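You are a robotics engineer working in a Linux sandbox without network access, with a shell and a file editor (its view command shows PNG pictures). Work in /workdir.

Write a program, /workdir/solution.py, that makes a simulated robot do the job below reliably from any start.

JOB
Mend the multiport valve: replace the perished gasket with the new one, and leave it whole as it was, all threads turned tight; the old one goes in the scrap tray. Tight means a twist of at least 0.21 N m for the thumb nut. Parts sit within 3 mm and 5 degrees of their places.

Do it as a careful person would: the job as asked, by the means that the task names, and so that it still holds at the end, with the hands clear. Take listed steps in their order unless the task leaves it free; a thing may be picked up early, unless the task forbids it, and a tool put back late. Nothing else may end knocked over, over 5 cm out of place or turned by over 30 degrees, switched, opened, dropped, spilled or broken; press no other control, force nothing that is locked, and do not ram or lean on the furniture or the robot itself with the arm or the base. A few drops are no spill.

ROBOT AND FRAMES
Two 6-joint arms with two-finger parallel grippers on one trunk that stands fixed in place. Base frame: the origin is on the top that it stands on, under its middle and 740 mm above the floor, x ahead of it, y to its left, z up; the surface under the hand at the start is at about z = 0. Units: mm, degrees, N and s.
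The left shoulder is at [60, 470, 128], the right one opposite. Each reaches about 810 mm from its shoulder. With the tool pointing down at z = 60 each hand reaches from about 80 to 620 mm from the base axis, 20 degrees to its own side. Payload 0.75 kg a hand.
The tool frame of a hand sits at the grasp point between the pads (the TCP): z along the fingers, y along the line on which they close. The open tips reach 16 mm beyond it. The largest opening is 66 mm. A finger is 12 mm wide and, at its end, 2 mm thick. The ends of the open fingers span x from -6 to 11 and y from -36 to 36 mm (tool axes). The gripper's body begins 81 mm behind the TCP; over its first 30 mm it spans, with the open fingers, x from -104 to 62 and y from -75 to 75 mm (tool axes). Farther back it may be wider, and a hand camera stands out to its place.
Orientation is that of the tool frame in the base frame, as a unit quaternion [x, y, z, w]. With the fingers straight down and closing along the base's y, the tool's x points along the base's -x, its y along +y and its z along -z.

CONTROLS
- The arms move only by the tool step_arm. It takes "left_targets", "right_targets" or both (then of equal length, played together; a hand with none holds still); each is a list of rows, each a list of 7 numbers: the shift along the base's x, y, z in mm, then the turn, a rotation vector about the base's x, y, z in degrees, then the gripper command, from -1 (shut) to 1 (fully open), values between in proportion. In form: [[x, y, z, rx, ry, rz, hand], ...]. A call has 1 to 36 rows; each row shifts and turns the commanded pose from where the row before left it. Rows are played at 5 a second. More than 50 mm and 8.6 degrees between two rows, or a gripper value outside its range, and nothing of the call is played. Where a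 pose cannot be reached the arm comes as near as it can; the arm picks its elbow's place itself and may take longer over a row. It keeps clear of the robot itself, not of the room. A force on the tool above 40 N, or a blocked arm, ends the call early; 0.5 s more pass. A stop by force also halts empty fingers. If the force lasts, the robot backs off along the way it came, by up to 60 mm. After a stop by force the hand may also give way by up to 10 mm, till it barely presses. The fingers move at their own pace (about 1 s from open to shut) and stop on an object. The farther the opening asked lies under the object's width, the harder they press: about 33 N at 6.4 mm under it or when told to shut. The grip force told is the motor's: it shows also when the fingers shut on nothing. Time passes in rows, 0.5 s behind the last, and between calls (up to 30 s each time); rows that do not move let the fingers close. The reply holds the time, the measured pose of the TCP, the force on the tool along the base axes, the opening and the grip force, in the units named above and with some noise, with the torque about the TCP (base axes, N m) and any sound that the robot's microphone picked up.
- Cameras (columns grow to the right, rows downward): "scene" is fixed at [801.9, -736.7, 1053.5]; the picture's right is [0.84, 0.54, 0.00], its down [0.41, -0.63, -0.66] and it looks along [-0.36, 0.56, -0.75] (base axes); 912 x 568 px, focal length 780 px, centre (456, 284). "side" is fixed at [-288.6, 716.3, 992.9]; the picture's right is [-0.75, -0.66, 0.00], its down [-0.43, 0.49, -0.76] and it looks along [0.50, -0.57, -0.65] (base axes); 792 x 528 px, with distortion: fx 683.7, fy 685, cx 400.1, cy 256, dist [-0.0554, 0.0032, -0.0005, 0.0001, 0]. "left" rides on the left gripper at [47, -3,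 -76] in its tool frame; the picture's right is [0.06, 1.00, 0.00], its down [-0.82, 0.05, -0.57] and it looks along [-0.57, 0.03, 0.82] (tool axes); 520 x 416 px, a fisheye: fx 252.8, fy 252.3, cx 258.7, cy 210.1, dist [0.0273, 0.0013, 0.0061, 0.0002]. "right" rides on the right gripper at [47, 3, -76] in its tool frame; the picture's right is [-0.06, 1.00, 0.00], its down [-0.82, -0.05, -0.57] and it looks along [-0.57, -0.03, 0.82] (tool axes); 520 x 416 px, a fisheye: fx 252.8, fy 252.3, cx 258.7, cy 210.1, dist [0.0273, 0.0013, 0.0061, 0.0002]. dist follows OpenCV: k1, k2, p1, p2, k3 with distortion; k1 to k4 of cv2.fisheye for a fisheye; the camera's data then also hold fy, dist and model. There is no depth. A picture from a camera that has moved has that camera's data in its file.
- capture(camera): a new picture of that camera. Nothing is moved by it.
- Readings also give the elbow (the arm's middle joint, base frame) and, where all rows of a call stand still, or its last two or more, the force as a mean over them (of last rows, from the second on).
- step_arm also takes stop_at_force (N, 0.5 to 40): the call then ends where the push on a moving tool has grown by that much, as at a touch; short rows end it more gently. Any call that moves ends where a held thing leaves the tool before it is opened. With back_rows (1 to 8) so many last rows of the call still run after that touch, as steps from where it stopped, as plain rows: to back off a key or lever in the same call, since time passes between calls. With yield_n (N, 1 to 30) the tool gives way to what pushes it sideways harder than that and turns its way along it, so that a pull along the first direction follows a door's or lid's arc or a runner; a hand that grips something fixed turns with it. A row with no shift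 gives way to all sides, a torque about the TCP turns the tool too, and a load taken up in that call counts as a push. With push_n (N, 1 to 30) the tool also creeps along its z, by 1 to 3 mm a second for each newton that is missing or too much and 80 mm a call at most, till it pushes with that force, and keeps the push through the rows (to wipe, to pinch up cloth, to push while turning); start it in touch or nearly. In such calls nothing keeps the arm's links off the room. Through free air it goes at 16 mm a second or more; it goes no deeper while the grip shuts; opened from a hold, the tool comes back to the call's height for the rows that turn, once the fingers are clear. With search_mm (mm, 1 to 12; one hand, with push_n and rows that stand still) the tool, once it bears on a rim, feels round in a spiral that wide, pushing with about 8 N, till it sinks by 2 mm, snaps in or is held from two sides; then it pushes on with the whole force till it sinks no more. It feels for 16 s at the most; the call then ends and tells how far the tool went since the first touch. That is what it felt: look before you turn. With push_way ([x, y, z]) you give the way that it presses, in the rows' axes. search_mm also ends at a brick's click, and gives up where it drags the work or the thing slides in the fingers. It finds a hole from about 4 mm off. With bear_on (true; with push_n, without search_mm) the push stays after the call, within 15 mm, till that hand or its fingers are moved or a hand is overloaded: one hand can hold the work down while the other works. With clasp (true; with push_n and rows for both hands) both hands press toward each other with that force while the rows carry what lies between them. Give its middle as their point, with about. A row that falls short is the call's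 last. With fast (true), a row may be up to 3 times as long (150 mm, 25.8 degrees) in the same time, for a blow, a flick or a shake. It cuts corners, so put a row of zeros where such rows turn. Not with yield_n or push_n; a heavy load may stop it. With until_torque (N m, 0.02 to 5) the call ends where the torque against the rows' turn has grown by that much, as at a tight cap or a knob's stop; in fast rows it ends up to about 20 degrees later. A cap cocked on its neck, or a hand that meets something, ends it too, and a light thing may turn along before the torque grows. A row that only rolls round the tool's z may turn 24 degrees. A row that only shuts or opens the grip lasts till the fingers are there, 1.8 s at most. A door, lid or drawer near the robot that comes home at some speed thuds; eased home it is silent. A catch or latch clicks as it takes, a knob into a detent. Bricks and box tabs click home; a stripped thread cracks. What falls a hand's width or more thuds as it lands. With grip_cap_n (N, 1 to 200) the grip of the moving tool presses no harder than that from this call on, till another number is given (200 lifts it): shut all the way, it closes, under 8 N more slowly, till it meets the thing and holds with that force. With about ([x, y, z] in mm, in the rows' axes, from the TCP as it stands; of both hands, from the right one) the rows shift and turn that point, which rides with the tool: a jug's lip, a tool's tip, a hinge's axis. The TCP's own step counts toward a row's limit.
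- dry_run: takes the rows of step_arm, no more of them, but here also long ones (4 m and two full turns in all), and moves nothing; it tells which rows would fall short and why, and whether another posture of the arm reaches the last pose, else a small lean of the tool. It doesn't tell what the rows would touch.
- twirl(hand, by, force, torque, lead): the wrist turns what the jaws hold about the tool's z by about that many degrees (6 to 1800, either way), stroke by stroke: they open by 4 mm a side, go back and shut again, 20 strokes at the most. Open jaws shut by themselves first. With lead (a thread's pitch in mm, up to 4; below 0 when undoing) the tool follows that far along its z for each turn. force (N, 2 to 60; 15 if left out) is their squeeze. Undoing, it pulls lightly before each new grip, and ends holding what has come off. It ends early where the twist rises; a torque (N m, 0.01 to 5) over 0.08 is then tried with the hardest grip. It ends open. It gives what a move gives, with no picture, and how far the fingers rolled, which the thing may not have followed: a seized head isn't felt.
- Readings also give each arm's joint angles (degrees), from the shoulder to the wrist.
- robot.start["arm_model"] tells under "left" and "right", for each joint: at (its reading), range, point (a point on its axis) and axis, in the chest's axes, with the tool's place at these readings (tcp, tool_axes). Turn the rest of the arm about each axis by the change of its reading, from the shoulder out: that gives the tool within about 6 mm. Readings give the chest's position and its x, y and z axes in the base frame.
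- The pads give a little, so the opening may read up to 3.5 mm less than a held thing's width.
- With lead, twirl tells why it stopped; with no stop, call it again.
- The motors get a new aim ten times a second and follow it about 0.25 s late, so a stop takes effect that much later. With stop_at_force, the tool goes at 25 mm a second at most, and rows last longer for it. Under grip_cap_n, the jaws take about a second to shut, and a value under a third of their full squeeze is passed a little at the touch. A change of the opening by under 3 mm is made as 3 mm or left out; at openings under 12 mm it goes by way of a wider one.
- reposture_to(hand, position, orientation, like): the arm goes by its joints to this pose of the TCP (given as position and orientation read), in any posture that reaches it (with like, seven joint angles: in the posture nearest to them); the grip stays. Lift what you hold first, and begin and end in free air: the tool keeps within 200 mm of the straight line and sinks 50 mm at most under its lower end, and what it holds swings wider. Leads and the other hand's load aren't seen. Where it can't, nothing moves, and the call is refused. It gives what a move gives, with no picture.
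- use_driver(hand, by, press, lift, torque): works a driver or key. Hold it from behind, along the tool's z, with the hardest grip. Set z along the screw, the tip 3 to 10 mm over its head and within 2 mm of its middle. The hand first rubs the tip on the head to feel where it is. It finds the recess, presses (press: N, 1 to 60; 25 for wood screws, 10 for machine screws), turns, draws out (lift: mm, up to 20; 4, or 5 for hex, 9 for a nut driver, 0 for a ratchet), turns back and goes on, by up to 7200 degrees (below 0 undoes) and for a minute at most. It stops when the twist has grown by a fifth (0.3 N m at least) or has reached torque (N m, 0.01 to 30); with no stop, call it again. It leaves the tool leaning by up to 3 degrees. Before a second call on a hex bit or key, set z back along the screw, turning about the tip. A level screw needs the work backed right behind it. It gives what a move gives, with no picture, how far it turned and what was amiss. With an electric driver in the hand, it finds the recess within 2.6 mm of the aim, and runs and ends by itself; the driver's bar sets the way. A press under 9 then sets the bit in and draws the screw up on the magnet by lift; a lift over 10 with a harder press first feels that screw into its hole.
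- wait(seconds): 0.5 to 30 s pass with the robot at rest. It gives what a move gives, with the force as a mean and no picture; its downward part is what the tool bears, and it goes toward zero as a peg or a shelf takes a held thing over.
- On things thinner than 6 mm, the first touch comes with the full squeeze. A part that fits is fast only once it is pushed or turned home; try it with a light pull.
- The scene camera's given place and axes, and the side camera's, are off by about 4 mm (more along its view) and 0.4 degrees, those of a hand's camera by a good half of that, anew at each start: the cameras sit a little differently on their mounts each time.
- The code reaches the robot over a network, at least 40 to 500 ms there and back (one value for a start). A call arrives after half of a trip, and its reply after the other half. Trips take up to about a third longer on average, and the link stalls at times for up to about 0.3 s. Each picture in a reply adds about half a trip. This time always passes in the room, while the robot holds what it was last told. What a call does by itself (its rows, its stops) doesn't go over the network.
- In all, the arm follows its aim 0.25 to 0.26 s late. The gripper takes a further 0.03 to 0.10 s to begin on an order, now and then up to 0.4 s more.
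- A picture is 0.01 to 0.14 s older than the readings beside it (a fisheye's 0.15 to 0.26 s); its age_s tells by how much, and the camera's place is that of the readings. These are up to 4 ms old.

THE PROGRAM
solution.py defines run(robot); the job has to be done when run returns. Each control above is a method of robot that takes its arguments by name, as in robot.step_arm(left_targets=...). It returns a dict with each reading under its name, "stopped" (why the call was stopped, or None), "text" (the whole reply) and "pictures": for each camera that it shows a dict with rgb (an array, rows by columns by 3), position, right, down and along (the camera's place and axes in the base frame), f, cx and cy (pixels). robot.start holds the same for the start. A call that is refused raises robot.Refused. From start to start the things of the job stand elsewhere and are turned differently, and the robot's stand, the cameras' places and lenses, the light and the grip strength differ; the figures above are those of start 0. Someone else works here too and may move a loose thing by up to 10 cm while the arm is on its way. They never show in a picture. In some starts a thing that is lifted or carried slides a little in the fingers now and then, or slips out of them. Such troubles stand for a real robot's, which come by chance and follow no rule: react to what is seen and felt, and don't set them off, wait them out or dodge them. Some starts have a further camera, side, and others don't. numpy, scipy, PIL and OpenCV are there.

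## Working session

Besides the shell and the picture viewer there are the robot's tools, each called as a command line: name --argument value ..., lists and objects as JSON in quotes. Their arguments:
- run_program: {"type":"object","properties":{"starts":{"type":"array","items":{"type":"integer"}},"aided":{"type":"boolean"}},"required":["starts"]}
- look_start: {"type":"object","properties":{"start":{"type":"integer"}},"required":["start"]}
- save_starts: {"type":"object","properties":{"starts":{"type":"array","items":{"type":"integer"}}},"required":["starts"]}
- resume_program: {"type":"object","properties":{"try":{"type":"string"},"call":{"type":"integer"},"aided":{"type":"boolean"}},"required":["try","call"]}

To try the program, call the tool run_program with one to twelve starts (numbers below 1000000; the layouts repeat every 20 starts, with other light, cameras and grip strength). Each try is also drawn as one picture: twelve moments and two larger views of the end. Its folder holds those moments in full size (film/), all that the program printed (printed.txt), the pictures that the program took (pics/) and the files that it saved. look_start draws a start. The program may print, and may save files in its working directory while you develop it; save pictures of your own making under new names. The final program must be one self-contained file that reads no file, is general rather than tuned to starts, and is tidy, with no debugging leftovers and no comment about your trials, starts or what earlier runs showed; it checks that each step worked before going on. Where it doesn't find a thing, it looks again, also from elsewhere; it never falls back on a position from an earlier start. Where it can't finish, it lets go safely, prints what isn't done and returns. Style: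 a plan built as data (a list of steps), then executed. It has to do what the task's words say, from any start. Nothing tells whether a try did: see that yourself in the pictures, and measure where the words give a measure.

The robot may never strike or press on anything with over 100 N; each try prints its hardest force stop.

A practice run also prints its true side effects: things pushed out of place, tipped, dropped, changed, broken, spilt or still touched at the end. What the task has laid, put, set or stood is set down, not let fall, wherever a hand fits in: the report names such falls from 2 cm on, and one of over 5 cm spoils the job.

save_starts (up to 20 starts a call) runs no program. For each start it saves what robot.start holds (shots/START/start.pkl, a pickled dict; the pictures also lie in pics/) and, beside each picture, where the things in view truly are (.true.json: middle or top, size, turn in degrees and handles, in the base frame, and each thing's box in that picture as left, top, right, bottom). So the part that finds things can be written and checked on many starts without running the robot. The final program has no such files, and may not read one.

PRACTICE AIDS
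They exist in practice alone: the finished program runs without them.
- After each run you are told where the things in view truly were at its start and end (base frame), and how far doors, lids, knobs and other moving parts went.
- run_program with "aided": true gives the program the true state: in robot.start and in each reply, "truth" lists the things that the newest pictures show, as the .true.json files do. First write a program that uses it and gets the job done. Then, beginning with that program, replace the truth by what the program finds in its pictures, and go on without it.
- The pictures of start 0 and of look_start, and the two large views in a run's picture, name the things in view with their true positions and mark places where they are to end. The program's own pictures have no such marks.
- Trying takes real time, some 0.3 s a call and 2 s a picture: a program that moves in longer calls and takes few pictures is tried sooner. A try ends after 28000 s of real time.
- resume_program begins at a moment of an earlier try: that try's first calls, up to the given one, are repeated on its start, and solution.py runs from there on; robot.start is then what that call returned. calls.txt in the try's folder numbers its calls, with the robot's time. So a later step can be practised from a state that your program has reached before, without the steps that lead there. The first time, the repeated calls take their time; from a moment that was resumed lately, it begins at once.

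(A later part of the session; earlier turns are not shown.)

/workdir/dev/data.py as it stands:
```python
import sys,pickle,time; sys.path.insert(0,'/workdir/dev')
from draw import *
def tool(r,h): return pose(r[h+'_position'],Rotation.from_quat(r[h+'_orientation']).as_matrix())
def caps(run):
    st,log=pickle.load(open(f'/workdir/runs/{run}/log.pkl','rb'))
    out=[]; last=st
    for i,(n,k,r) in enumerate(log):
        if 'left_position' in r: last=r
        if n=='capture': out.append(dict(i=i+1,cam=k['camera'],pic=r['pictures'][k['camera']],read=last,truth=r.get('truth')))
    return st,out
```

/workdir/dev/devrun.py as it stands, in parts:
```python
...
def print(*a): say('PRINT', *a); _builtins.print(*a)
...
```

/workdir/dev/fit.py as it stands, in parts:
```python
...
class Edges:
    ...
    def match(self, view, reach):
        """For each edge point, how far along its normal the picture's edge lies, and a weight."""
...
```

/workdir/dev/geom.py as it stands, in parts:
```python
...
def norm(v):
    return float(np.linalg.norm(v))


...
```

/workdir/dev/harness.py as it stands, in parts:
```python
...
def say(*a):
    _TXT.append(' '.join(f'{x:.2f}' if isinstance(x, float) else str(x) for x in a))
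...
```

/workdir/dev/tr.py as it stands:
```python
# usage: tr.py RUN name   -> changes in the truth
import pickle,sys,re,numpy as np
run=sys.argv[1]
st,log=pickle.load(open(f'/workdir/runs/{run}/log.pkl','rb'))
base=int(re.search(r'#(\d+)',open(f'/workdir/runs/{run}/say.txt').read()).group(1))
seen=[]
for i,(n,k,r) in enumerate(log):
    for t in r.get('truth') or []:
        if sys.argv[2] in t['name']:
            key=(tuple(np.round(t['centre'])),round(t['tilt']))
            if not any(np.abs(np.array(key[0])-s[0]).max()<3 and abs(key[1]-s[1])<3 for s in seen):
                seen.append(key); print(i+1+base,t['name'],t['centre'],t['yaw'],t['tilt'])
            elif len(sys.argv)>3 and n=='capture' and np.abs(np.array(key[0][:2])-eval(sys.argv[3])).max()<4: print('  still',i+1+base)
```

```bash
cd /workdir; sed -n '/==== step 1 /,$p' runs/030_start9/say.txt | cut -c1-260 | head -50; echo; echo ------; sed -n '/==== step 1 /,$p' runs/030_start19/say.txt | cut -c1-260 | head -40
```

```text
==== step 1 park ('lever',) #30 t=56 real 61 cpu 12
#33 t=64 look left arm [ 0.  -0.1  0.1 -0.   0.  -0. ] lever:87/0.91 cover:124/0.96 new gasket:205/0.81 nut 1:74/0.99 nut 2:67/0.94 nut 3:66/0.93 tray:41/0.89 body:163/0.96
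       lever moved [-0.2  0.   0.1 -0.1  0.   0. ] at [134.1  50.4 129.1] y-0 t0.0 true [114, 50, 139] y0 t0 err [-5.9  0.4  0.1]
#38 t=72 took lever left T [138.   48.9 148.7] head -20 lean 15 q [74. 21. 79. 11. 88. 53.] gap 28.60
  #40 t=76.3 step_arm ['heard: pop'] 
#41 t=76 look left arm [-0.1 -0.  -0.1 -0.  -0.  -0. ] lever:82/0.81 cover:99/0.92 new gasket:205/0.78 nut 1:59/0.93 nut 2:63/0.98 nut 3:62/0.88 tray:42/0.83 body:130/0.98
       lever moved [-0.2  0.1  0.2  0.   0.2 -0.1] at [134.6  50.5 169. ] y-0 t0.1 true [115, 50, 179] y0 t0 err [-6.4  0.6  0. ]
  #42 t=82.4 step_arm ['stops so far: 1, the hardest at 41 N', 'stopped in row 22 (left hand): the force on the tool passed its limit at 41 N (the readings are from after the stop); the commanded pose is now the measured one'] STOPPED stopped in row 22 (left h
PRINT park lever: stopped in row 22 (left hand): the force on the tool passed its limit at 41 N (the readings are from after the stop); the commanded pose is now the measured one
  #43 t=83.3 step_arm ['stops so far: 1, the hardest at 41 N'] 
  #44 t=85.9 step_arm ['stops so far: 1, the hardest at 41 N'] 
  #45 t=88.1 step_arm ['stops so far: 1, the hardest at 41 N'] 
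wide lever 0.09 0.25
#46 t=88 look left arm [0. 0. 0. 0. 0. 0.] lever:27/0.25
       lever moved [ 5.  -1.9  5.8 -1.2 -2.1 -1.6] at [315.3 431.1  58.2] y-1 t9.2 true [313, 427, 41] y-10 t73 err [-25.    4.9  23. ]
PRINT park lever: the lever is not seen in the fingers
  #47 t=89.5 step_arm ['stops so far: 1, the hardest at 41 N'] 
  #48 t=92.2 step_arm ['stops so far: 1, the hardest at 41 N'] 
  #49 t=94.2 step_arm ['stops so far: 1, the hardest at 41 N'] 
wide lever 0.07 0.24
#50 t=94 look left arm [0. 0. 0. 0. 0. 0.] lever:26/0.24
       lever moved [ 7.  -2.7  8.9 -2.3 -7.2  1.3] at [309.  429.2  55.5] y1 t12.3 true [302, 424, 39] y-8 t65 err [-20.5   5.   20.8]
PRINT park lever: the lever is not seen in the fingers
  #51 t=95.4 step_arm ['stops so far: 1, the hardest at 41 N'] 
  #52 t=98.1 step_arm ['stops so far: 1, the hardest at 41 N'] 
  #53 t=100.0 step_arm ['stops so far: 1, the hardest at 41 N'] 
wide lever 0.13 0.20
#54 t=100 look left arm [0. 0. 0. 0. 0. 0.] lever:14/0.13 new gasket:3/1.00
       lever moved [-0.2 -2.2  0.5  0.2  0.5  0.9] at [300.6 426.7  43.9] y1 t3.7 true [299, 422, 37] y-7 t58 err [-24.9   4.5  15.2]
PRINT park lever: the lever is not seen in the fingers
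  #55 t=101.3 step_arm ['stops so far: 1, the hardest at 41 N'] 
  #56 t=104.0 step_arm ['stops so far: 1, the hardest at 41 N'] 
  #57 t=105.9 step_arm ['stops so far: 1, the hardest at 41 N'] 
wide lever 0.21 0.40
#58 t=106 look left arm [0. 0. 0. 0. 0. 0.] lever:38/0.40
       lever moved [15.3 -4.9 -5.4 -3.3 -9.1 -0.2] at [315.8 427.2  37. ] y0 t13.2 true [297, 426, 36] y-5 t53 err [-8.8  1.6  5. ]
PRINT park lever: the lever is not seen in the fingers
  #59 t=107.2 step_arm ['stops so far: 1, the hardest at 41 N'] 
  #60 t=109.8 step_arm ['stops so far: 1, the hardest at 41 N'] 
  #61 t=111.8 step_arm ['stops so far: 1, the hardest at 41 N'] 
wide lever 0.22 0.39
#62 t=112 look left arm [0. 0. 0. 0. 0. 0.] lever:38/0.39 new gasket:1/0.33
       lever moved [15.5 -4.9 -6.  -3.3 -8.6 -0.6] at [313.1 427.6  35.8] y-0 t12.2 true [294, 426, 36] y-5 t52 err [-8.4  2.3  4.2]
PRINT park lever: the lever is not seen in the fingers
  #63 t=113.1 step_arm ['stops so far: 1, the hardest at 41 N'] 
  #64 t=115.8 step_arm ['stops so far: 1, the hardest at 41 N'] 
  #65 t=117.8 step_arm ['stops so far: 1, the hardest at 41 N'] 
wide lever 0.27 0.46
#66 t=118 look left arm [0. 0. 0. 0. 0. 0.] lever:45/0.46 new gasket:1/0.33
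       lever moved [16.  -5.3 -7.  -3.8 -9.8 -1. ] at [313.7 426.5  33.9] y-1 t13.9 true [293, 427, 35] y-5 t50 err [-6.9  0.5  2.6]

------
==== step 1 park ('lever',) #31 t=68 real 70 cpu 12
#34 t=76 look left arm [ 0.3 -0.5  0.3  0.1  0.   0. ] lever:99/0.90 cover:131/0.92 new gasket:171/0.82 nut 1:69/0.96 nut 2:63/0.94 nut 3:65/0.86 body:147/0.93
       lever moved [-0.4  0.1  0.4  0.1  0.  -0.1] at [243.1  46.  129.4] y-0 t0.0 true [215, 50, 139] y0 t0 err [ 2.1 -4.   0.4]
#40 t=85 took lever left T [246.5  44.7 149.4] head -20 lean 0 q [66. 22. 75. -1. 86. 44.] gap 28.30
  #41 t=86.6 step_arm ['heard: pop'] 
#43 t=89 look left arm [-0.  -0.2 -0.1  0.  -0.   0. ] lever:81/0.82 cover:114/0.94 rotor:6/1.00 new gasket:168/0.81 nut 1:29/0.96 nut 2:65/0.95 nut 3:69/0.94 body:138/0.93
       lever moved [ 0.2 -0.1 -0.4  0.5  1.2 -0.2] at [243.4  46.3 168.6] y-0 t1.6 true [215, 50, 179] y0 t1 err [ 2.6 -3.7  0.2]
wide lever 0.10 0.09
#45 t=94 look left arm [-1.8 -0.   0.7  0.1  0.2  0. ] lever:10/0.10 cover:32/0.85 new gasket:35/0.80 nut 2:14/0.63 body:169/0.82
       lever moved [-1.7  0.6 -1.2  0.1  0.3  0. ] at [181.3 263.5  40.4] y-45 t3.4 true [182, 243, 34] y-76 t138 err [-19.6  39.1  14.8]
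PRINT park lever: the lever is not seen in the fingers
wide lever 0.07 0.04
#49 t=99 look left arm [ 0.  -0.2  0.4  0.   0.  -0. ] lever:7/0.07 cover:16/0.84 new gasket:33/0.86 nut 2:16/0.63 body:171/0.80
       lever moved [-1.9  0.8 -1.2  0.1  0.3 -0.1] at [179.2 263.2  37.5] y-45 t3.2 true [180, 244, 33] y-77 t141 err [-19.6  38.   13. ]
PRINT park lever: the lever is not seen in the fingers
wide lever 0.09 0.10
#53 t=105 look left arm [-0.1 -0.2  0.1 -0.   0.  -0. ] lever:9/0.09 cover:20/0.91 new gasket:30/0.76 nut 2:14/0.56 body:172/0.79
       lever moved [-1.5  0.7 -1.   0.   0.2 -0.1] at [180.2 265.   37. ] y-45 t3.1 true [180, 246, 33] y-77 t141 err [-18.4  37.9  12.5]
PRINT park lever: the lever is not seen in the fingers
wide lever 0.07 0.07
#57 t=111 look left arm [-0.1 -0.   0.3 -0.   0.  -0. ] lever:7/0.07 cover:20/0.92 new gasket:33/0.86 nut 2:14/0.58 body:172/0.80
       lever moved [-1.5  0.6 -1.   0.   0.2 -0.2] at [179.5 263.4  37.1] y-45 t3.0 true [180, 245, 33] y-77 t141 err [-19.2  37.1  12.7]
PRINT park lever: the lever is not seen in the fingers
wide lever 0.07 0.08
#61 t=117 look left arm [-0.1 -0.1 -0.1 -0.  -0.   0. ] lever:7/0.07 cover:17/0.92 new gasket:30/0.82 nut 2:11/0.45 body:168/0.80
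       lever moved [-1.3  0.6 -1.   0.   0.2 -0.1] at [179.4 264.3  36.7] y-45 t2.8 true [180, 246, 33] y-77 t141 err [-19.3  37.   12.4]
PRINT park lever: the lever is not seen in the fingers
wide lever 0.07 0.08
#65 t=122 look left arm [-0.  -0.1  0.1 -0.   0.   0. ] lever:7/0.07 cover:19/0.88 new gasket:27/0.80 nut 2:16/0.67 body:165/0.78
       lever moved [-1.4  0.5 -1.   0.1  0.3  0.1] at [178.2 264.1  36.8] y-45 t2.7 true [178, 246, 33] y-77 t141 err [-18.5  36.9  12.6]
PRINT park lever: the lever is not seen in the fingers
wide lever 0.07 0.08
#69 t=128 look left arm [-0.2 -0.2 -0.   0.  -0.  -0.1] lever:7/0.07 cover:17/0.91 new gasket:25/0.78 nut 2:14/0.59 body:169/0.79
       lever moved [-1.3  0.5 -1.   0.1  0.2 -0. ] at [179.  264.8  36.5] y-45 t2.9 true [179, 246, 33] y-77 t141 err [-18.7  37.5  12.2]
PRINT park lever: the lever is not seen in the fingers
wide lever 0.07 0.03
#73 t=134 look left arm [ 0.2 -0.  -0.   0.   0.  -0.1] lever:7/0.07 cover:8/0.71 new gasket:26/0.79 nut 2:22/0.92 body:163/0.78
       lever moved [-1.4  0.5 -1.1  0.1  0.3 -0.1] at [178.2 263.3  36.3] y-45 t2.8 true [179, 245, 33] y-77 t141 err [-19.6  36.9  12. ]
PRINT park lever: the lever is not seen in the fingers
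wide lever 0.06 0.08
```

```bash
cd /workdir/dev; python3 tr.py 030_start9 lever | head -12; python3 tr.py 030_start19 lever | head -12; python3 calls.py 030_start9 39 44 | cut -c1-400; python3 calls.py 030_start19 41 46 | cut -c1-400; cat calls.py; ls ../runs/030_start9 ../runs/030_start9/film
```

```text
1 selector lever [114.0, 50.0, 139.0] -90.0 0
39 selector lever [115.0, 51.0, 143.0] -90.0 0
40 selector lever [115.0, 50.0, 179.0] -90.0 0
42 selector lever [309.0, 430.0, 42.0] -101.0 81
44 selector lever [313.0, 427.0, 83.0] -102.0 82
45 selector lever [313.0, 426.0, 41.0] -100.0 72
48 selector lever [302.0, 424.0, 69.0] -101.0 73
49 selector lever [302.0, 424.0, 39.0] -99.0 65
52 selector lever [294.0, 424.0, 70.0] -98.0 63
53 selector lever [299.0, 422.0, 38.0] -97.0 58
56 selector lever [294.0, 425.0, 69.0] -97.0 57
57 selector lever [297.0, 426.0, 36.0] -95.0 53
1 selector lever [215.0, 50.0, 139.0] -90.0 0
41 selector lever [215.0, 50.0, 146.0] -90.0 1
42 selector lever [215.0, 50.0, 179.0] -90.0 1
44 selector lever [182.0, 243.0, 34.0] -166.0 137
47 selector lever [180.0, 243.0, 71.0] -166.0 138
48 selector lever [180.0, 244.0, 33.0] -167.0 141
51 selector lever [179.0, 243.0, 71.0] -167.0 141
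71 selector lever [181.0, 246.0, 71.0] -167.0 142
76 selector lever [180.0, 247.0, 33.0] -167.0 142
82 selector lever [308.0, 488.0, 234.0] -102.0 138
39 t=73.7 l 4 sum [-0.6 -0.6 14.  -0.9 -0.2  0.1] g 0 {} pos [139.2, 42.7, 149.0] F [-0.5, -1.4, -6.7] gap 28.6 33.1  
40 t=76.3 l 10 sum [ 0.5  1.3 34.1 -0.   0.1  0.3] g 0 {} pos [139.4, 42.2, 185.1] F [-0.4, -0.8, -4.1] gap 28.6 33.3 pop 
41 capture
42 t=82.4 l 23 sum [ 164.7  389.5 -144.5    3.8   -3.6   -0.1] g 0 {} pos [311.1, 433.0, 76.9] F [-4.1, 1.5, -0.8] gap 28.6 33.3  stopped in row 22 (left hand): the force on the tool passed its limit at 41 N (the readings are from after the stop); the commanded pose is now the measured one
43 t=83.3 l 1 sum [ 2.4 -0.5  3.7 -0.2 -0.8 -0. ] g 0 {} pos [312.8, 432.3, 78.1] F [-3.3, 0.3, -2.2] gap 28.6 33.0  
44 t=85.9 l 10 sum [ 1.2 -1.3 41.7 -0.3 -1.  -0.2] g 0 {} pos [314.2, 431.2, 117.9] F [0.1, 0.5, -5.4] gap 28.6 33.6  
41 t=86.6 l 4 sum [ 0.2 -0.2 14.3 -0.9 -0.4  0. ] g 0 {} pos [250.0, 57.5, 155.7] F [0.9, -1.3, -5.7] gap 28.1 33.2 pop 
42 t=89.0 l 9 sum [ 0.3  1.8 34.   0.  -0.   0.1] g 0 {} pos [250.2, 57.7, 189.5] F [0.5, -0.7, -5.4] gap 28.1 33.0  
43 capture
44 t=93.5 l 16 sum [ -67.4  215.6 -148.5   -0.4   -1.5  -45.4] g 0 {} pos [185.4, 272.7, 62.0] F [0.4, 1.5, 7.1] gap 28.6 32.4  
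45 capture
46 t=95.0 l 1 sum [ 1.5 -2.7  5.1 -0.9 -0.4 -0.1] g 0 {} pos [185.0, 272.8, 61.8] F [-1.3, 0.8, -2.6] gap 28.6 32.4  
import sys, pickle, numpy as np
np.set_printoptions(suppress=True, precision=1, linewidth=200)
run, a, b = sys.argv[1], int(sys.argv[2]), int(sys.argv[3])
start, log = pickle.load(open(f'/workdir/runs/{run}/log.pkl','rb'))
st = pickle.load(open(f'/workdir/runs/{run}/state.pkl','rb'))
base = st['end']['call'] - len(log)
for k in range(a, b + 1):
    name, kw, r = log[k - 1 - base]
    if name == 'capture': print(k, 'capture'); continue
    side = 'left' if 'left_targets' in kw else 'right'
    rows = np.array(kw.get(side + '_targets', [[0]*7]))
    print(k, f"t={r['time_s']}", side[0], len(rows), 'sum', rows[:, :6].sum(0), 'g', round(rows[-1, 6] * 33 + 33), {x: v for x, v in kw.items() if 'targets' not in x}, 'pos', r[side + '_position'], 'F', r[side + '_force'], 'gap', r[side + '_finger_gap'], r[side+'_finger_force'], r.get('heard', ''), r['stopped'] or '')
../runs/030_start9:
calls.txt
film
film.png
log.pkl
pics
printed.txt
say.txt
solution.py
state.pkl

../runs/030_start9/film:
00_0s.png
01_6s.png
02_19s.png
03_33s.png
04_48s.png
05_64s.png
06_76s.png
07_88s.png
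08_100s.png
09_112s.png
10_125s.png
11_138s.png
```

```bash
cd /workdir/dev; python3 show.py 3 1 030_start9:41,46,66 030_start19:43,45,49; cat show.py
```

```text
# usage: show.py cols scale run:call ...   (pictures by my call numbers)
from data import *
ims=[];lab=[];cache={}
for a in sys.argv[3:]:
    run,calls=a.split(':')
    if run not in cache: cache[run]=pickle.load(open(f'/workdir/runs/{run}/log.pkl','rb'))[1]
    log=cache[run]
    import re
    base=int(re.search(r'#(\d+)',open(f'/workdir/runs/{run}/say.txt').read()).group(1))
    for c in calls.split(','):
        n,k,r=log[int(c)-1-base]; ims.append(np.ascontiguousarray(r['pictures'][k['camera']]['rgb'][:,:,::-1])); lab.append(f'{run}:{c}')
mont(ims,'/workdir/pics/v.png',int(sys.argv[1]),float(sys.argv[2]),lab)
```

View /workdir/pics/v.png

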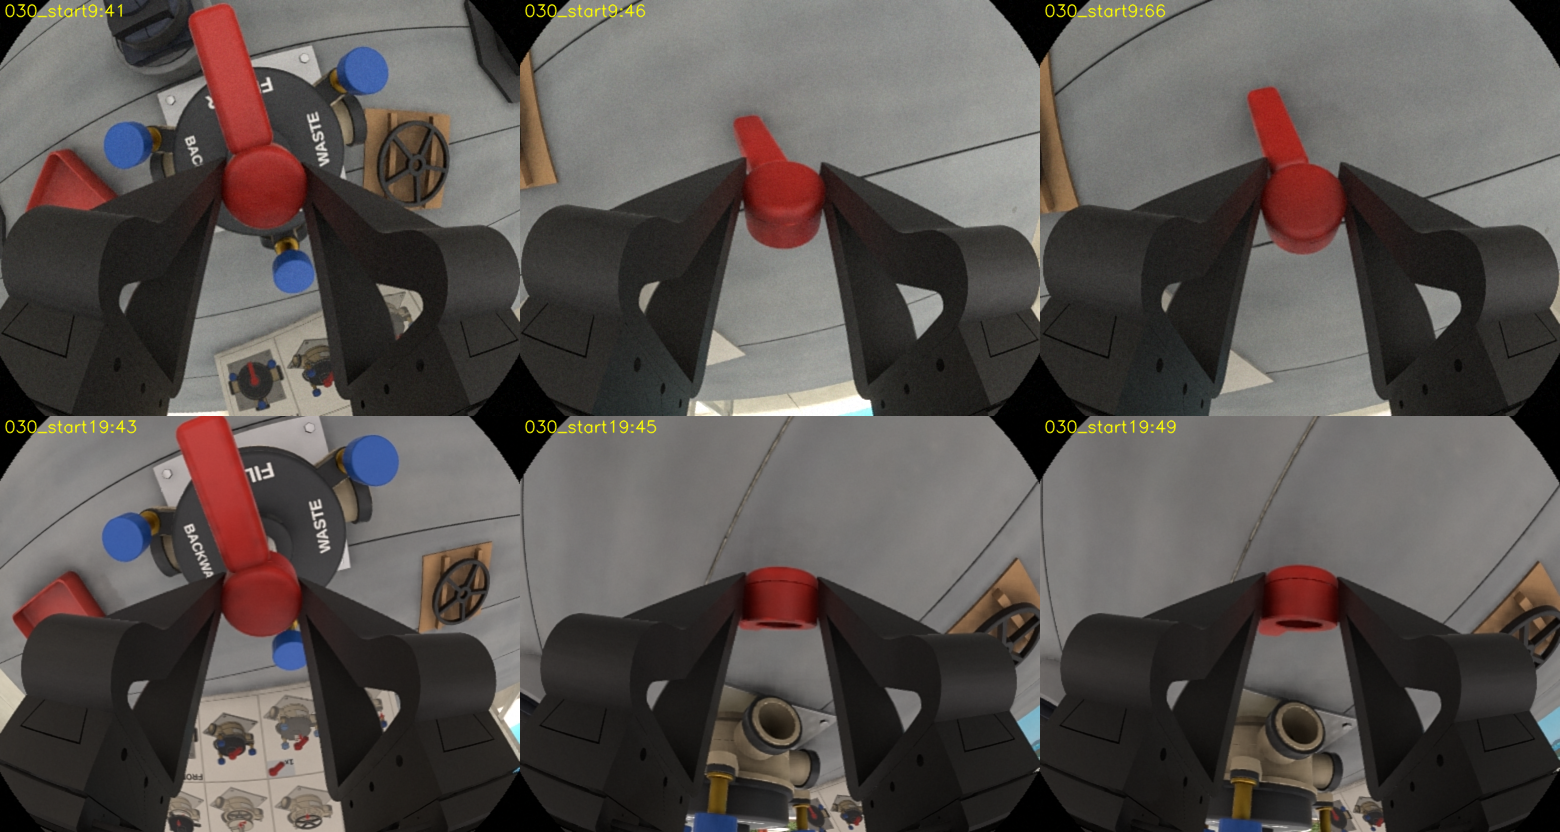

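```bash
cd /workdir; python3 - <<'E'
import re,glob,numpy as np
for d in sorted(glob.glob('runs/026*')+glob.glob('runs/030*')):
    out=[];step=''
    for l in open(d+'/say.txt'):
        if l.startswith('==== step'): step=l.split()[2]
        m=re.match(r'\s+(.*) moved \[([^\]]*)\] at \[([^\]]*)\]',l)
        if m:
            v=np.array(m.group(2).split(),float)
            if np.linalg.norm(v[:3])>2.5 or np.linalg.norm(v[3:5])>3.5: out.append(f"s{step} {m.group(1)} {v.round(0).astype(int).tolist()}")
    print(d[5:], '; '.join(out[:8]))
E
for s in 1 10 12 14 16 17 18 22 25 26; do echo "== $s"; grep -E "PRINT|gone\?|^wide|screwed|^yaw|STOPPED.*limit" runs/030_start$s/say.txt | cut -c1-150 | tr '\n' '|'; echo; done
```

```text
026_start0 s1 lever [0, 0, 1, -2, -4, 1]; s8 cover [0, 0, -5, 0, 0, -3]; s9 rotor [-1, 1, -5, 1, 1, -2]; s10 old gasket [2, 1, -2, 0, -1, 0]; s10 tray [0, 1, 5, -1, 0, 0]; s21 lever [0, 0, 0, -4, -3, 1]
026_start1 s5 nut 2 [2, -1, -1, 0, -3, 0]
026_start11 s10 old gasket [2, 0, -2, 1, -1, 0]
026_start13 s11 new gasket [-1, 2, 0, 0, 0, 0]; s13 cover [0, 0, -4, 0, 0, 0]
026_start15 s10 tray [-1, 0, 4, 0, 1, 0]; s11 new gasket [-3, -1, 1, 0, 0, 0]; s13 cover [2, -2, 0, 0, 0, 0]
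026_start2 s8 cover [0, 0, -4, 0, 0, 0]; s10 tray [-1, 0, 4, 0, 0, 0]; s11 new gasket [-1, 0, -2, -2, 4, 0]; s13 cover [0, 0, -5, 0, 0, -3]; s21 lever [-2, -1, 1, 0, 0, 1]
026_start3 s10 tray [-3, 2, 5, 0, 0, 0]
026_start4 s10 tray [-2, 0, 5, 0, 0, 0]; s21 lever [-1, 0, -3, 0, 0, 1]
026_start5 s10 tray [1, -1, 5, 0, 0, 0]; s21 lever [0, 0, -3, 0, 0, 0]
026_start6 s1 lever [1, -1, 0, -3, -3, 1]; s10 old gasket [2, 1, -2, 1, -2, 0]
026_start7 s10 old gasket [2, 1, -2, 1, -1, 0]; s10 tray [-1, 0, 4, 0, 1, 0]
026_start8 s10 tray [-2, 0, 4, 0, -1, 0]; s21 lever [0, 1, -2, 0, 0, -1]; s21 lever [-1, 0, -2, 0, 0, 0]
030_start1 s8 cover [0, 0, -6, 0, 0, 0]; s10 tray [0, 0, 4, 0, 0, 0]; s21 lever [0, 0, -3, 0, 0, -1]
030_start10 s10 tray [-2, -1, 2, 0, 0, 0]; s13 cover [0, 0, -3, -1, -1, 2]
030_start12 s5 nut 2 [3, -2, 2, -3, -6, 0]; s5 nut 2 [-3, 1, -2, 0, 0, 0]; s7 nut 3 [2, 2, 2, 4, -4, 0]; s7 nut 3 [-2, -2, -3, 0, 0, 0]; s10 tray [1, 0, 5, 0, 0, 0]
030_start14 s1 lever [0, 0, 1, 2, -5, -1]; s11 new gasket [1, 2, -2, -6, 2, 0]; s16 nut 2 [-1, 2, -2, 0, 0, 0]; s21 lever [2, 1, -1, 1, -1, 0]; s21 lever [0, 0, 2, 2, -4, -2]; s21 lever [-1, 0, -3, 0, 0, 0]
030_start16 s10 tray [-1, 1, 4, 0, 0, 0]; s11 new gasket [1, -2, 0, 0, 0, 0]; s11 new gasket [0, 1, 2, 0, -1, 1]; s14 nut 1 [-4, -2, 2, 1, 8, 0]; s21 lever [0, 0, -3, 0, 0, 1]
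030_start17 
030_start18 s1 lever [1, 0, -1, -1, -4, -3]; s10 old gasket [2, 1, -2, 1, -1, 0]; s10 old gasket [0, 0, -2, -3, 4, 0]; s10 tray [0, -1, 4, 0, 0, 0]; s12 rotor [0, 0, -2, 0, 0, 2]; s21 lever [1, 0, 1, -1, -5, 1]; s21 lever [-2, 0, -3, 0, 0, -1]
030_start19 
030_start22 s10 old gasket [8, 0, -18, 0, -33, 0]; s10 tray [-6, -9, 4, 0, 0, 0]; s10 tray [0, -3, 0, 0, 0, 0]; s10 old gasket [1, -4, -1, 0, 0, -2]; s18 nut 3 [-3, 0, 1, 0, 3, -1]
030_start25 s5 nut 2 [3, -1, 0, -1, -3, 0]; s5 nut 2 [-2, 3, 0, 0, 0, 0]; s10 tray [4, -4, 4, 0, 0, 0]; s16 nut 2 [3, 0, -1, 0, -4, 0]; s16 nut 2 [-4, 0, 2, 0, 4, 0]
030_start26 s10 tray [-2, 2, 2, 0, 0, 0]
030_start9 s1 lever [5, -2, 6, -1, -2, -2]; s1 lever [7, -3, 9, -2, -7, 1]; s1 lever [15, -5, -5, -3, -9, 0]; s1 lever [16, -5, -6, -3, -9, -1]; s1 lever [16, -5, -7, -4, -10, -1]; s1 lever [-5, 1, 7, 0, 0, -2]
== 1
wide old gasket 0.69 0.71|wide new gasket 0.69 0.70|wide new gasket 0.52 0.53|wide rotor 0.69 0.81|screwed nut 1 -0.12 -0.18 True|screwed nut 2 -0.45 0.70 True|screwed nut 3 -0.11 0.23 True|yaw rotor 0.30|yaw lever -1.18|PRINT reached the end #712 t=1790 real 1047|
== 10
wide nut 1 0.68 0.67|wide old gasket 0.61 0.65|wide new gasket 0.68 0.68|wide new gasket 0.64 0.66|wide nut 1 0.68 0.69|wide nut 1 0.69 0.68|PRINT fit_in nut 1: the nut 1 has not gone down into its place|wide nut 1 0.65 0.71|screwed nut 1 -0.11 -0.51 True|screwed nut 2 -0.12 0.61 True|wide nut 3 0.70 0.75|screwed nut 3 -0.11 0.68 True|yaw rotor 0.02|gone? old gasket 106.81 0.17|yaw lever 0.86|PRINT reached the end #681 t=1854 real 1044|
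== 12
wide nut 2 0.66 0.77|wide nut 3 0.53 0.64|wide old gasket 0.70 0.74|wide new gasket 0.63 0.63|wide new gasket 0.54 0.55|wide new gasket 0.53 0.53|wide new gasket 0.67 0.68|screwed nut 1 -0.17 0.53 True|screwed nut 2 -0.14 0.86 True|wide nut 3 0.69 0.71|wide nut 3 0.68 0.71|screwed nut 3 -0.08 0.55 True|yaw rotor -0.32|yaw lever 0.36|PRINT reached the end #670 t=1791 real 1085|
== 14
wide old gasket 0.68 0.68|wide tray 0.65 0.61|wide new gasket 0.69 0.71|wide new gasket 0.52 0.52|wide new gasket 0.40 0.40|PRINT fit_in new gasket: the new gasket is not seen in the fingers|wide new gasket 0.54 0.55|wide new gasket 0.59 0.59|wide new gasket 0.66 0.66|wide new gasket 0.45 0.50|screwed nut 1 -0.11 0.03 True|screwed nut 2 -0.10 -0.33 True|screwed nut 3 -0.12 0.42 True|yaw rotor -0.27|yaw lever 1.12|PRINT reached the end #680 t=1750 real 1011|
== 16
wide new gasket 0.56 0.48|wide new gasket 0.50 0.52|wide new gasket 0.57 0.56|wide new gasket 0.54 0.59|wide nut 1 0.00 0.00|wide nut 1 0.58 0.90|wide nut 1 0.61 0.55|screwed nut 1 -0.09 -0.12 True|screwed nut 2 -0.12 0.51 True|screwed nut 3 -0.14 0.78 True|yaw rotor 0.09|yaw lever 1.58|PRINT reached the end #701 t=1813 real 1038|
== 17
wide old gasket 0.66 0.67|wide new gasket 0.63 0.63|wide new gasket 0.67 0.66|wide new gasket 0.66 0.65|screwed nut 1 -0.12 0.17 True|screwed nut 2 -0.04 0.64 True|wide nut 3 0.59 0.74|screwed nut 3 -0.26 0.49 True|yaw rotor 0.03|yaw lever -0.30|PRINT reached the end #650 t=1776 real 1034|
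== 18
wide lever 0.64 0.61|wide old gasket 0.63 0.67|wide new gasket 0.69 0.70|wide new gasket 0.60 0.65|wide new gasket 0.44 0.44|wide new gasket 0.52 0.51|wide new gasket 0.69 0.66|wide new gasket 0.62 0.60|screwed nut 1 -0.08 -0.37 True|screwed nut 2 -0.08 0.50 True|wide nut 3 0.00 0.00|screwed nut 3 -0.81 0.87 True|yaw rotor -0.20|wide lever 0.69 0.71|wide lever 0.67 0.65|yaw lever -3.41|yaw lever -0.59|PRINT reached the end #701 t=1760 real 1036|
== 22
wide old gasket 0.12 0.75|PRINT scrap old gasket: the old gasket does not come to stand|wide new gasket 0.64 0.63|wide new gasket 0.54 0.57|screwed nut 1 -0.12 0.63 True|screwed nut 2 -0.14 0.40 True|wide nut 3 0.56 0.55|wide nut 3 0.59 0.58|wide nut 3 0.49 0.48|wide nut 3 0.65 0.71|wide nut 3 0.70 0.73|wide nut 3 0.70 0.69|screwed nut 3 -0.16 -0.23 True|yaw rotor -1.17|wide lever 0.67 0.67|yaw lever 0.84|PRINT reached the end #712 t=1846 real 1100|
== 25
wide nut 3 0.51 0.51|wide old gasket 0.57 0.65|wide new gasket 0.68 0.67|wide new gasket 0.65 0.69|screwed nut 1 -0.08 0.27 True|screwed nut 2 -0.10 0.78 True|wide nut 3 0.51 0.52|wide nut 3 0.52 0.47|screwed nut 3 -0.13 0.20 True|yaw rotor -0.10|yaw lever -0.14|PRINT reached the end #722 t=1872 real 1082|
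== 26
wide old gasket 0.58 0.63|wide new gasket 0.67 0.68|wide new gasket 0.62 0.62|screwed nut 1 -0.07 0.39 True|screwed nut 2 -0.13 1.44 True|screwed nut 3 -0.05 -0.18 True|yaw rotor 0.29|yaw lever 0.25|PRINT reached the end #643 t=1589 real 941|
```

```bash
cd /workdir; sed -n '/==== step 10 /,/==== step 11/p' runs/030_start22/say.txt | cut -c1-230; cd dev; python3 tr.py 030_start22 "perished" | head -30; python3 tr.py 030_start22 tray
```

```text
==== step 10 scrap ('old gasket',) #291 t=790 real 481 cpu 28
#294 t=799 look right arm [-0.1  0.2 -0.3 -0.   0.  -0. ] old gasket:183/0.76 new gasket:147/0.80 nut 2:6/1.00 tray:76/0.72 body:419/0.67
       old gasket moved [ 0.3  0.2 -0.4  0.1 -0.1  0.1] at [150.2   1.   68.6] y0 t0.1 true [140, 0, 73] y0 t0 err [10.2  1.  -0.4]
#298 t=805 took old gasket right T [180.8   0.6  87.6] head 0 lean 8 q [74. 29. 75.  7. 78. 72.] gap 4.30
#301 t=809 look right arm [ 0.2 -0.1 -0.   0.   0.   0. ] old gasket:404/0.76 new gasket:121/0.81 nut 2:6/0.86 tray:72/0.73 body:490/0.85
       old gasket moved [-0.4  0.1  0.   0.3  0.1 -0.1] at [150.4   1.4 105.9] y0 t0.0 true [141, 1, 111] y0 t0 err [ 9.4  0.4 -1.1]
wide old gasket 0.12 0.75
#303 t=814 look right arm [-0.4  0.   0.5 -0.1 -0.1  0. ] old gasket:404/0.75 tray:150/0.79 body:61/0.93
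       old gasket moved [  7.6  -0.2 -17.9  -0.  -33.1   0.1] at [ 141.9 -181.9   29.7] y60 t33.3 true [130, -185, 35] y60 t33 err [10.9  1.1 -2. ]
#304 t=814 look right arm [-0.1 -0.1  0.1  0.   0.   0. ] old gasket:391/0.73 tray:140/0.76 body:62/0.95
       tray moved [-5.5 -8.8  3.9 -0.2 -0.   0.3] at [ 135.  -199.1    0.5] y2 t0.3 true [125, -200, 16] y2 t0 err [10.   0.9  0.5]
       old gasket moved [-0.1 -0.  -0.1 -0.1  0.   0.1] at [ 141.9 -181.9   29.6] y60 t33.6 true [130, -185, 35] y60 t33 err [10.9  1.1 -2.1]
#306 t=818    sink 2.9 [ 1.2 -1.2  7.8] F [-7.3, -25.7, 21.1]
#307 t=820    sink 0.8 [ 1.  -1.1  7.8] F [-0.9, -10.9, 29.4]
PRINT scrap old gasket: the old gasket does not come to stand
#311 t=826 look right arm [0. 0. 0. 0. 0. 0.] old gasket:500/0.79 tray:179/0.76 body:37/0.63
       old gasket moved [-0.2  0.   0.3  0.1  1.1 -0. ] at [ 134.2 -199.    43.5] y30 t0.9 true [124, -200, 50] y30 t1 err [10.3  1.  -2.5]
#312 t=826 look right arm [0. 0. 0. 0. 0. 0.] old gasket:499/0.79 tray:175/0.75 body:36/0.62
       tray moved [-0.4 -2.9  0.3 -0.1 -0.3  0.3] at [ 134.7 -202.     0.8] y3 t0.1 true [123, -204, 16] y3 t0 err [11.7  2.   0.8]
       old gasket moved [-0. -0. -0.  0.  0. -0.] at [ 134.2 -199.1   43.5] y30 t1.0 true [124, -200, 50] y30 t1 err [10.3  1.  -2.5]
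#314 t=830    sink 2.9 [-0.1 -0.5  2.4] F [1.2, 0.2, 3.2]
#315 t=830    sink 0.8 [-0.1 -0.4  0.2] F [1.0, 0.2, 3.0]
#316 t=832    sink -1.4 [-0.3 -0.3 -0.9] F [0.1, 0.5, 3.5]
#317 t=833    sink -3.5 [-0.   0.1 -1.8] F [2.7, 4.7, 10.3]
#318 t=834    sink -5.6 [-0.3 -0.  -1.9] F [2.1, 1.8, 16.7]
#322 t=838 look right arm [0. 0. 0. 0. 0. 0.] old gasket:247/0.87 tray:174/0.75 body:35/0.68
       old gasket moved [ 0.8 -3.9 -1.   0.5 -0.3 -1.6] at [ 137.2 -205.     1.2] y28 t0.1 true [128, -206, 8] y28 t0 err [ 9.2  1.  -2.8]
==== step 11 fit_in ('new gasket',) #322 t=838 real 513 cpu 31
261 perished gasket [140.0, 0.0, 73.0] -90.0 0
299 perished gasket [141.0, 0.0, 77.0] -90.0 0
300 perished gasket [141.0, 1.0, 111.0] -90.0 0
302 perished gasket [130.0, -185.0, 35.0] -30.0 33
305 perished gasket [126.0, -201.0, 18.0] -29.0 2
309 perished gasket [125.0, -201.0, 50.0] -30.0 2
313 perished gasket [125.0, -204.0, 15.0] -60.0 1
315 perished gasket [125.0, -203.0, 10.0] -60.0 1
320 perished gasket [128.0, -206.0, 8.0] -62.0 0
1 scrap tray [131.0, -189.0, 16.0] -88.0 0
302 scrap tray [125.0, -200.0, 16.0] -88.0 0
305 scrap tray [123.0, -204.0, 16.0] -87.0 0
320 scrap tray [126.0, -207.0, 16.0] -89.0 0
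```

```bash
cd /workdir; sed -n '/==== step 14 /,/==== step 15/p' runs/030_start10/say.txt | cut -c1-230; sed -n '/==== step 11 /,/==== step 12/p' runs/030_start14/say.txt | cut -c1-230
```

```text
==== step 14 fit_in ('nut 1',) #416 t=1067 real 620 cpu 38
#419 t=1078 look right arm [-0.1  0.  -0.  -0.  -0.   0. ] cover:7/0.90 nut 1:68/0.85 body:69/0.46
       nut 1 moved [-0.2 -0.8  0.5 -0.4  0.2  0.2] at [ 404.3 -160.5    0.3] y0 t0.5 true [408, -156, 23] y-173 t0 err [-3.8 -4.5  0.3]
#422 t=1084 took nut 1 right T [ 406.  -160.4   47.6] head 46 lean 8 q [41. 23. 94.  2. 54. -6.] gap 27.00
wide nut 1 0.68 0.69
#425 t=1088 look right arm [ 0.5 -0.  -0.  -0.1 -0.1  0.1] cover:7/0.90 nut 1:58/0.68 body:77/0.51
       nut 1 moved [ 0.1 -0.2 -0.5 -0.6  0.4  0.6] at [ 405.8 -160.6   39.6] y1 t0.5 true [410, -156, 63] y-173 t0 err [-4.2 -4.3 -0.4]
#427 t=1092 look right arm [-0.1 -0.1  0.1  0.   0.  -0. ] cover:180/0.89 rotor:46/0.86 nut 1:63/0.77 body:139/0.83
       nut 1 moved [ 0.1 -0.1 -0.2 -0.3  0.1  0.5] at [368.1  -2.2 129.3] y16 t0.1 true [372, 2, 153] y-159 t1 err [-3.9 -4.2 -0.7]
#429 t=1095 look right arm [ 0.   0.1  0.  -0.   0.   0. ] cover:197/0.86 rotor:54/0.84 nut 1:65/0.76 body:93/0.69
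       nut 1 moved [ 0.1  0.2 -0.1  0.2 -0.2 -0.2] at [372.7  -4.3  94.2] y15 t0.2 true [377, 0, 118] y-160 t1 err [-4.3 -4.3 -0.8]
#434 t=1104    sink 6.4 [ 0.  -1.2  5.2] F [11.1, 16.2, 1.9]
#435 t=1105    sink 4.2 [0.7 1.3 6.4] F [-8.0, -13.3, -3.7]
#436 t=1106    sink 2.1 [0.1 1.3 5.4] F [6.1, 7.6, 8.3]
#437 t=1108    sink 0.0 [0.4 1.4 5.3] F [5.6, 7.8, 12.2]
  #439 t=1114.7 step_arm ['the right tool went since the first touch: [-1.2, -2.2, -5.8]', 'stopped in row 3 (right hand): it sank and bears again, or is held from two sides; the commanded pose is now the measured one'] STOPPED st
#440 t=1116    sink -1.8 [1.1 1.4 6. ] F [-8.5, -12.6, -4.0]
#441 t=1118    sink -3.4 [1.7 2.8 5.7] F [4.3, 6.2, 10.0]
wide nut 1 0.69 0.68
#442 t=1118 look right arm [-0.1 -0.   0.2  0.   0.  -0. ] cover:199/0.86 rotor:56/0.83 nut 1:64/0.69 body:93/0.67
       nut 1 moved [-0.  -0.1 -0.5 -1.   1.   0.2] at [371.8  -1.4  92.2] y15 t0.2 true [376, 3, 116] y-159 t0 err [-4.1 -4.3 -0.8]
held misfit nut 1 3.12 5.20 0.21 0.00
PRINT fit_in nut 1: the nut 1 has not gone down into its place
wide nut 1 0.65 0.71
#446 t=1125 look right arm [-0.1 -0.   0.  -0.   0.1  0. ] cover:183/0.88 rotor:45/0.84 nut 1:56/0.65 body:117/0.77
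       nut 1 moved [-0.3 -0.4  0.1 -0.6  0.5  0.3] at [371.2  -5.2 125.3] y15 t1.0 true [375, -1, 149] y-160 t0 err [-3.7 -3.8 -0.7]
#448 t=1128 look right arm [ 0.1 -0.   0.   0.   0.  -0. ] cover:203/0.87 rotor:54/0.84 nut 1:63/0.70 body:106/0.75
       nut 1 moved [ 0.4  0.3 -0.2  0.5 -0.5  0. ] at [369.9  -2.8  98. ] y15 t0.6 true [373, 1, 122] y-160 t1 err [-3.2 -4.  -1. ]
#453 t=1136    sink 6.4 [-0.5 -0.1  5.2] F [9.6, 14.7, 2.8]
#454 t=1137    sink 4.2 [0.  0.8 5.4] F [7.1, 10.4, 2.2]
#455 t=1138    sink 2.1 [-0.4  0.5  1.3] F [6.1, 9.4, 1.6]
#456 t=1140    sink 0.0 [0.2 0.5 1. ] F [7.7, 11.5, 2.7]
#457 t=1141    sink -1.0 [0.1 0.5 1.2] F [6.2, 10.2, 2.8]
#458 t=1142    sink -3.0 [ 0.4  0.4 -0.9] F [8.4, 13.9, 4.6]
#459 t=1144    sink -5.0 [ 0.4  0.5 -1. ] F [3.5, 4.5, 14.1]
#460 t=1144 look right arm [ 0.  0. -0. -0.  0.  0.] cover:198/0.83 rotor:52/0.73 nut 1:72/0.80 body:98/0.76
       nut 1 moved [-0.4 -0.2  0.1 -0.4  0.5 -0.2] at [370.3  -3.9  86.1] y15 t0.1 true [374, 0, 110] y-160 t0 err [-3.7 -3.9 -0.9]
held misfit nut 1 0.22 -0.92 0.04 0.00
#464 t=1150 look right arm [-0.1 -0.1 -0.   0.  -0.   0. ] cover:167/0.91 rotor:47/0.84 nut 1:82/0.95 body:111/0.78
       nut 1 moved [ 0.1  0.1  0.3 -0.3 -0.2  0. ] at [370.2  -4.   86.6] y15 t0.3 true [374, 0, 110] y-160 t0 err [-3.9 -3.9 -0.4]
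misfit nut 1 0.10 -0.43 0.32 0.00 False
==== step 15 screw ('nut 1',) #464 t=1150 real 669 cpu 42
==== step 11 fit_in ('new gasket',) #312 t=846 real 489 cpu 31
#315 t=854 look left arm [0. 0. 0. 0. 0. 0.] new gasket:274/0.85 nut 2:54/0.91
       new gasket moved [ 0.9 -1.   0.4 -0.3 -0.2 -0. ] at [204.7 234.4   9.5] y57 t0.2 true [203, 236, 16] y-15 t0 err [ 1.7 -1.6 -2.5]
#320 t=862 took new gasket left T [190.1 251.6  29.1] head -51 lean 0 q [ 60.  -5. 137.   1.  48.   7.] gap 4.30
#323 t=866 look left arm [0. 0. 0. 0. 0. 0.] new gasket:188/0.88 nut 2:33/0.93
       new gasket moved [ 0.  -0.3  0.4 -0.9  0.1 -0.1] at [206.3 234.   51.5] y58 t1.6 true [204, 235, 58] y-14 t1 err [ 2.2 -0.9 -2.5]
wide new gasket 0.69 0.71
#325 t=870 look left arm [-0.2 -0.1 -0.  -0.   0.1  0.1] new gasket:138/0.69 nut 2:54/0.93 tray:24/0.91 body:370/0.90
       new gasket moved [-0.1 -0.2 -0.   0.6 -0.2 -0.1] at [240.1 -52.4 109.4] y72 t0.9 true [238, -51, 115] y0 t1 err [ 2.2 -1.4 -1.6]
wide new gasket 0.52 0.52
#327 t=873 look left arm [ 0.3 -0.   0.1  0.   0.1  0. ] new gasket:110/0.52 nut 2:53/0.85 tray:13/1.00 body:385/0.89
       new gasket moved [ 0.1  0.5 -0.2 -0.   0.   0. ] at [241.9 -48.7  83. ] y72 t0.4 true [240, -48, 89] y0 t0 err [ 1.8 -0.7 -2. ]
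#332 t=881    sink 14.4 [ 0.8 -1.7 18.1] F [-1.9, 8.6, -0.5]
#333 t=882    sink 12.2 [-0.8  0.1 12.4] F [-3.8, 12.2, -1.4]
#334 t=884    sink 10.1 [-0.4  0.4 11.7] F [0.1, -1.8, 3.7]
#335 t=885    sink 8.0 [-0.5  0.3  9.4] F [1.3, -3.8, 3.6]
wide new gasket 0.40 0.40
#337 t=887 look left arm [-0.2 -0.1 -0.2  0.1 -0.  -0. ] new gasket:72/0.40 nut 2:58/0.92 tray:16/1.00 body:373/0.74
       new gasket moved [ 0.7  2.3 -1.8 -5.8  1.8  0. ] at [240.2 -50.1  78.4] y72 t6.2 true [240, -51, 86] y0 t0 err [-0.2  1.2 -3.7]
PRINT fit_in new gasket: the new gasket is not seen in the fingers
#341 t=892 look left arm [ 0.   0.2 -0.1 -0.   0.  -0. ] new gasket:142/0.71 nut 2:59/0.91 tray:23/0.88 body:365/0.89
       new gasket moved [ 0.2 -0.1  0.1  0.  -0.   0. ] at [241.9 -49.7 108.9] y72 t0.0 true [240, -49, 114] y0 t0 err [ 1.9 -0.7 -1.1]
wide new gasket 0.54 0.55
#343 t=895 look left arm [-0.1  0.1  0.3 -0.1  0.  -0. ] new gasket:121/0.54 nut 2:55/0.86 tray:16/1.00 body:380/0.89
       new gasket moved [ 0.1 -0.1 -0.3  0.2 -0.   0. ] at [241.6 -49.3  87.3] y72 t0.1 true [240, -48, 93] y0 t0 err [ 1.6 -1.3 -1.7]
#348 t=903    sink 14.4 [ 0.3  0.7 12.4] F [2.1, -5.0, -1.6]
#349 t=904    sink 12.2 [ 0.2  0.7 12.4] F [-3.6, 11.8, -0.7]
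#350 t=906    sink 10.1 [ 0.1  0.5 10.5] F [1.1, -3.8, 4.0]
#351 t=907    sink 8.0 [0.1 0.4 7.5] F [1.4, -4.5, 3.4]
wide new gasket 0.59 0.59
#353 t=908 look left arm [ 0.1  0.  -0.   0.   0.   0. ] new gasket:122/0.59 nut 2:57/0.91 tray:13/1.00 body:379/0.82
       new gasket moved [ 0.3  1.2 -1.  -2.3  0.7 -0.2] at [240.5 -49.7  77.7] y72 t2.4 true [239, -49, 84] y0 t0 err [ 1.4 -0.6 -2.3]
#356 t=913    sink 6.4 [-0.9 -0.4  4.2] F [4.5, -15.8, 1.0]
#357 t=914    sink 4.2 [-0.1 -0.2  4.1] F [5.2, -16.7, 1.4]
#358 t=915    sink 2.1 [-0.1 -0.1 -0.1] F [4.1, -13.9, 2.2]
#359 t=916    sink 0.0 [-0.3  0.4 -0.3] F [-5.1, 14.3, -3.5]
#360 t=917    sink -1.9 [-0.3 -0.7 -1.2] F [1.6, -4.6, 7.7]
#361 t=918    sink -3.4 [-0.2 -0.6 -1.4] F [-0.5, -0.6, 7.4]
#362 t=920    sink -5.0 [-0.2 -0.8 -1.7] F [-0.3, -2.8, 7.7]
wide new gasket 0.66 0.66
#363 t=920 look left arm [-0.1  0.2  0.1 -0.  -0.  -0. ] new gasket:118/0.66 nut 2:49/0.89 tray:6/1.00 body:384/0.68
       new gasket moved [ 1.1  1.2  1.7 -0.6  0.2  0.6] at [240.3 -50.   69. ] y73 t0.9 true [241, -51, 74] y0 t1 err [-0.8  1.1 -1. ]
held misfit new gasket 1.15 0.02 0.88 0.72
wide new gasket 0.45 0.50
#367 t=925 look left arm [ 0.1 -0.2 -0.1  0.  -0.   0. ] new gasket:132/0.45 nut 2:55/0.95 tray:19/0.92 body:382/0.65
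       new gasket moved [-0.2 -0.1 -1.   0.2  0.1 -1.8] at [240.4 -50.   69.3] y71 t0.7 true [240, -51, 73] y0 t0 err [0.4 1.1 0.3]
misfit new gasket 1.00 0.25 0.69 -1.06 False
==== step 12 fit_in ('rotor',) #367 t=925 real 539 cpu 35
```

```bash
cd /workdir/dev; python3 calls.py 030_start10 437 442 | cut -c1-250; python3 ov.py 3 1 030_start14:325,327,337,353,363,367; cat ov.py offl.py
```

```text
437 t=1107.7 r 4 sum [ 0.9  1.3 -1.8  0.4 -0.3 -0. ] g 0 {} pos [372.6, 1.5, 142.3] F [5.6, 7.8, 12.2] gap 27.0 32.9  
438 t=1108.7 r 1 sum [-0.4  1.6 15.3  1.3 -0.9 -0.1] g 0 {} pos [372.8, 1.6, 142.5] F [8.5, 11.7, 4.5] gap 27.0 33.1  
439 t=1114.7 r 3 sum [0. 0. 0. 0. 0. 0.] g 0 {'push_n': 5, 'push_way': [0, 0, -1], 'search_mm': 4} pos [372.0, -0.5, 136.8] F [0.4, 0.8, 2.3] gap 27.0 33.1  stopped in row 3 (right hand): it sank and bears again, or is held from two sides; the comman
440 t=1116.3 r 4 sum [ 0.9  3.3  3.6 -1.6  1.  -0.1] g 0 {} pos [373.0, 1.4, 143.0] F [-8.5, -12.6, -4.0] gap 27.0 33.5  
441 t=1118.3 r 6 sum [ 0.7 -2.1 -6.7 -0.2  0.5 -0.3] g 0 {} pos [373.8, 2.4, 142.7] F [4.3, 6.2, 10.0] gap 27.0 33.1  
442 capture
325 new gasket:140/0.71 nut 2:55/0.93 tray:24/0.91 body:371/0.89
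327 new gasket:107/0.50 nut 2:58/0.89 tray:13/1.00 body:391/0.88
337 new gasket:79/0.38 nut 2:58/0.93 tray:16/1.00 body:377/0.73
353 new gasket:117/0.59 nut 2:57/0.91 tray:13/1.00 body:381/0.83
363 new gasket:118/0.66 nut 2:49/0.89 tray:5/1.00 body:381/0.67
367 new gasket:133/0.46 nut 2:55/0.95 tray:19/0.92 body:383/0.65
# usage: ov.py cols scale run:call,... : redo the fit of a look and draw matched edges
import sys
from offl import *
from data import mont
def redo(run, c, cache={}):
    if run not in cache: cache[run] = load(run)
    st, log, states = cache[run]; v, d = view_at(log, states, c)
    D = {"fixed": None, "seated": (0.8, 0.8, 0.4, 0.3, 0.3, 1.5), "loose": (4, 4, 1.5, 0.7, 0.7, 4), "held": (2, 2, 2, 3, 3, 3)}
    th = {n: Thing(KINDS[n].solids, T, D[s]) for n, (T, s) in d['parts'].items() if s != 'lost' and n not in ('robot', 'leaflet') and norm(T[:2, 3] - v.T[:2, 3]) < 330}
    e = fit(v, list(th.values()), [2, 2, 2, .7, .7, .7], (10, 6, 4, 2.5, 2), inv(d['mount']))
    return v, d, th, e
def draw(v, e, s=2):
    im = cv2.resize(np.ascontiguousarray(v.rgb[:, :, ::-1]).astype(np.uint8), None, fx=s, fy=s, interpolation=cv2.INTER_CUBIC)
    if e is not None:
        ok = (np.abs(e.miss) < 1) & (e.weight > 0.15)
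        for p, o in zip(v.project(e.points), ok): cv2.circle(im, tuple(int(x) for x in (p + .5) * s), 1, (0, 255, 0) if o else (0, 0, 255), -1)
    return im
if __name__ == '__main__':
    ims, lab = [], []
    for a in sys.argv[3:]:
        run, calls = a.split(':')
        for c in calls.split(','):
            v, d, th, e = redo(run, int(c)); ims.append(draw(v, e)); lab.append(f'{run}:{c}')
            print(c, ' '.join(f'{n}:{t.seen}/{t.support:.2f}' for n, t in th.items() if t.seen))
    mont(ims, '/workdir/pics/v.png', int(sys.argv[1]), float(sys.argv[2]), lab)
from t22 import *
from room import *
import re
np.set_printoptions(suppress=True, precision=1, linewidth=200)
def load(run):
    st,log=pickle.load(open(f'/workdir/runs/{run}/log.pkl','rb')); states=pickle.load(open(f'/workdir/runs/{run}/state.pkl','rb'))
    base=int(re.search(r'#(\d+)',open(f'/workdir/runs/{run}/say.txt').read()).group(1))
    return st,{i+1+base:l for i,l in enumerate(log)},states
def view_at(log,states,c):
    d=states['views'][c]; v=View(log[c][2]['pictures'][d['side']]); v.T=d['T']@d['mount']; hide_fingers(v,d['mount'],d['gap']); return v,d
def old_views(run):
    st,log,states=load(run); S=states[1]; arms={}
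    for ad in S['arms']:
        a=Arm.__new__(Arm); a.__dict__.update(ad); arms[a.side]=a
    out={}
    for c,(n,k,r) in log.items():
        if 'left_position' in r:
            for a in arms.values(): a.read(r)
        elif k['camera'] in arms:
            a=arms[k['camera']]; v=View(r['pictures'][a.side]); v.T=a.T@a.mount; hide_fingers(v,a.mount,a.gap); out[c]=v
    return out,S
```

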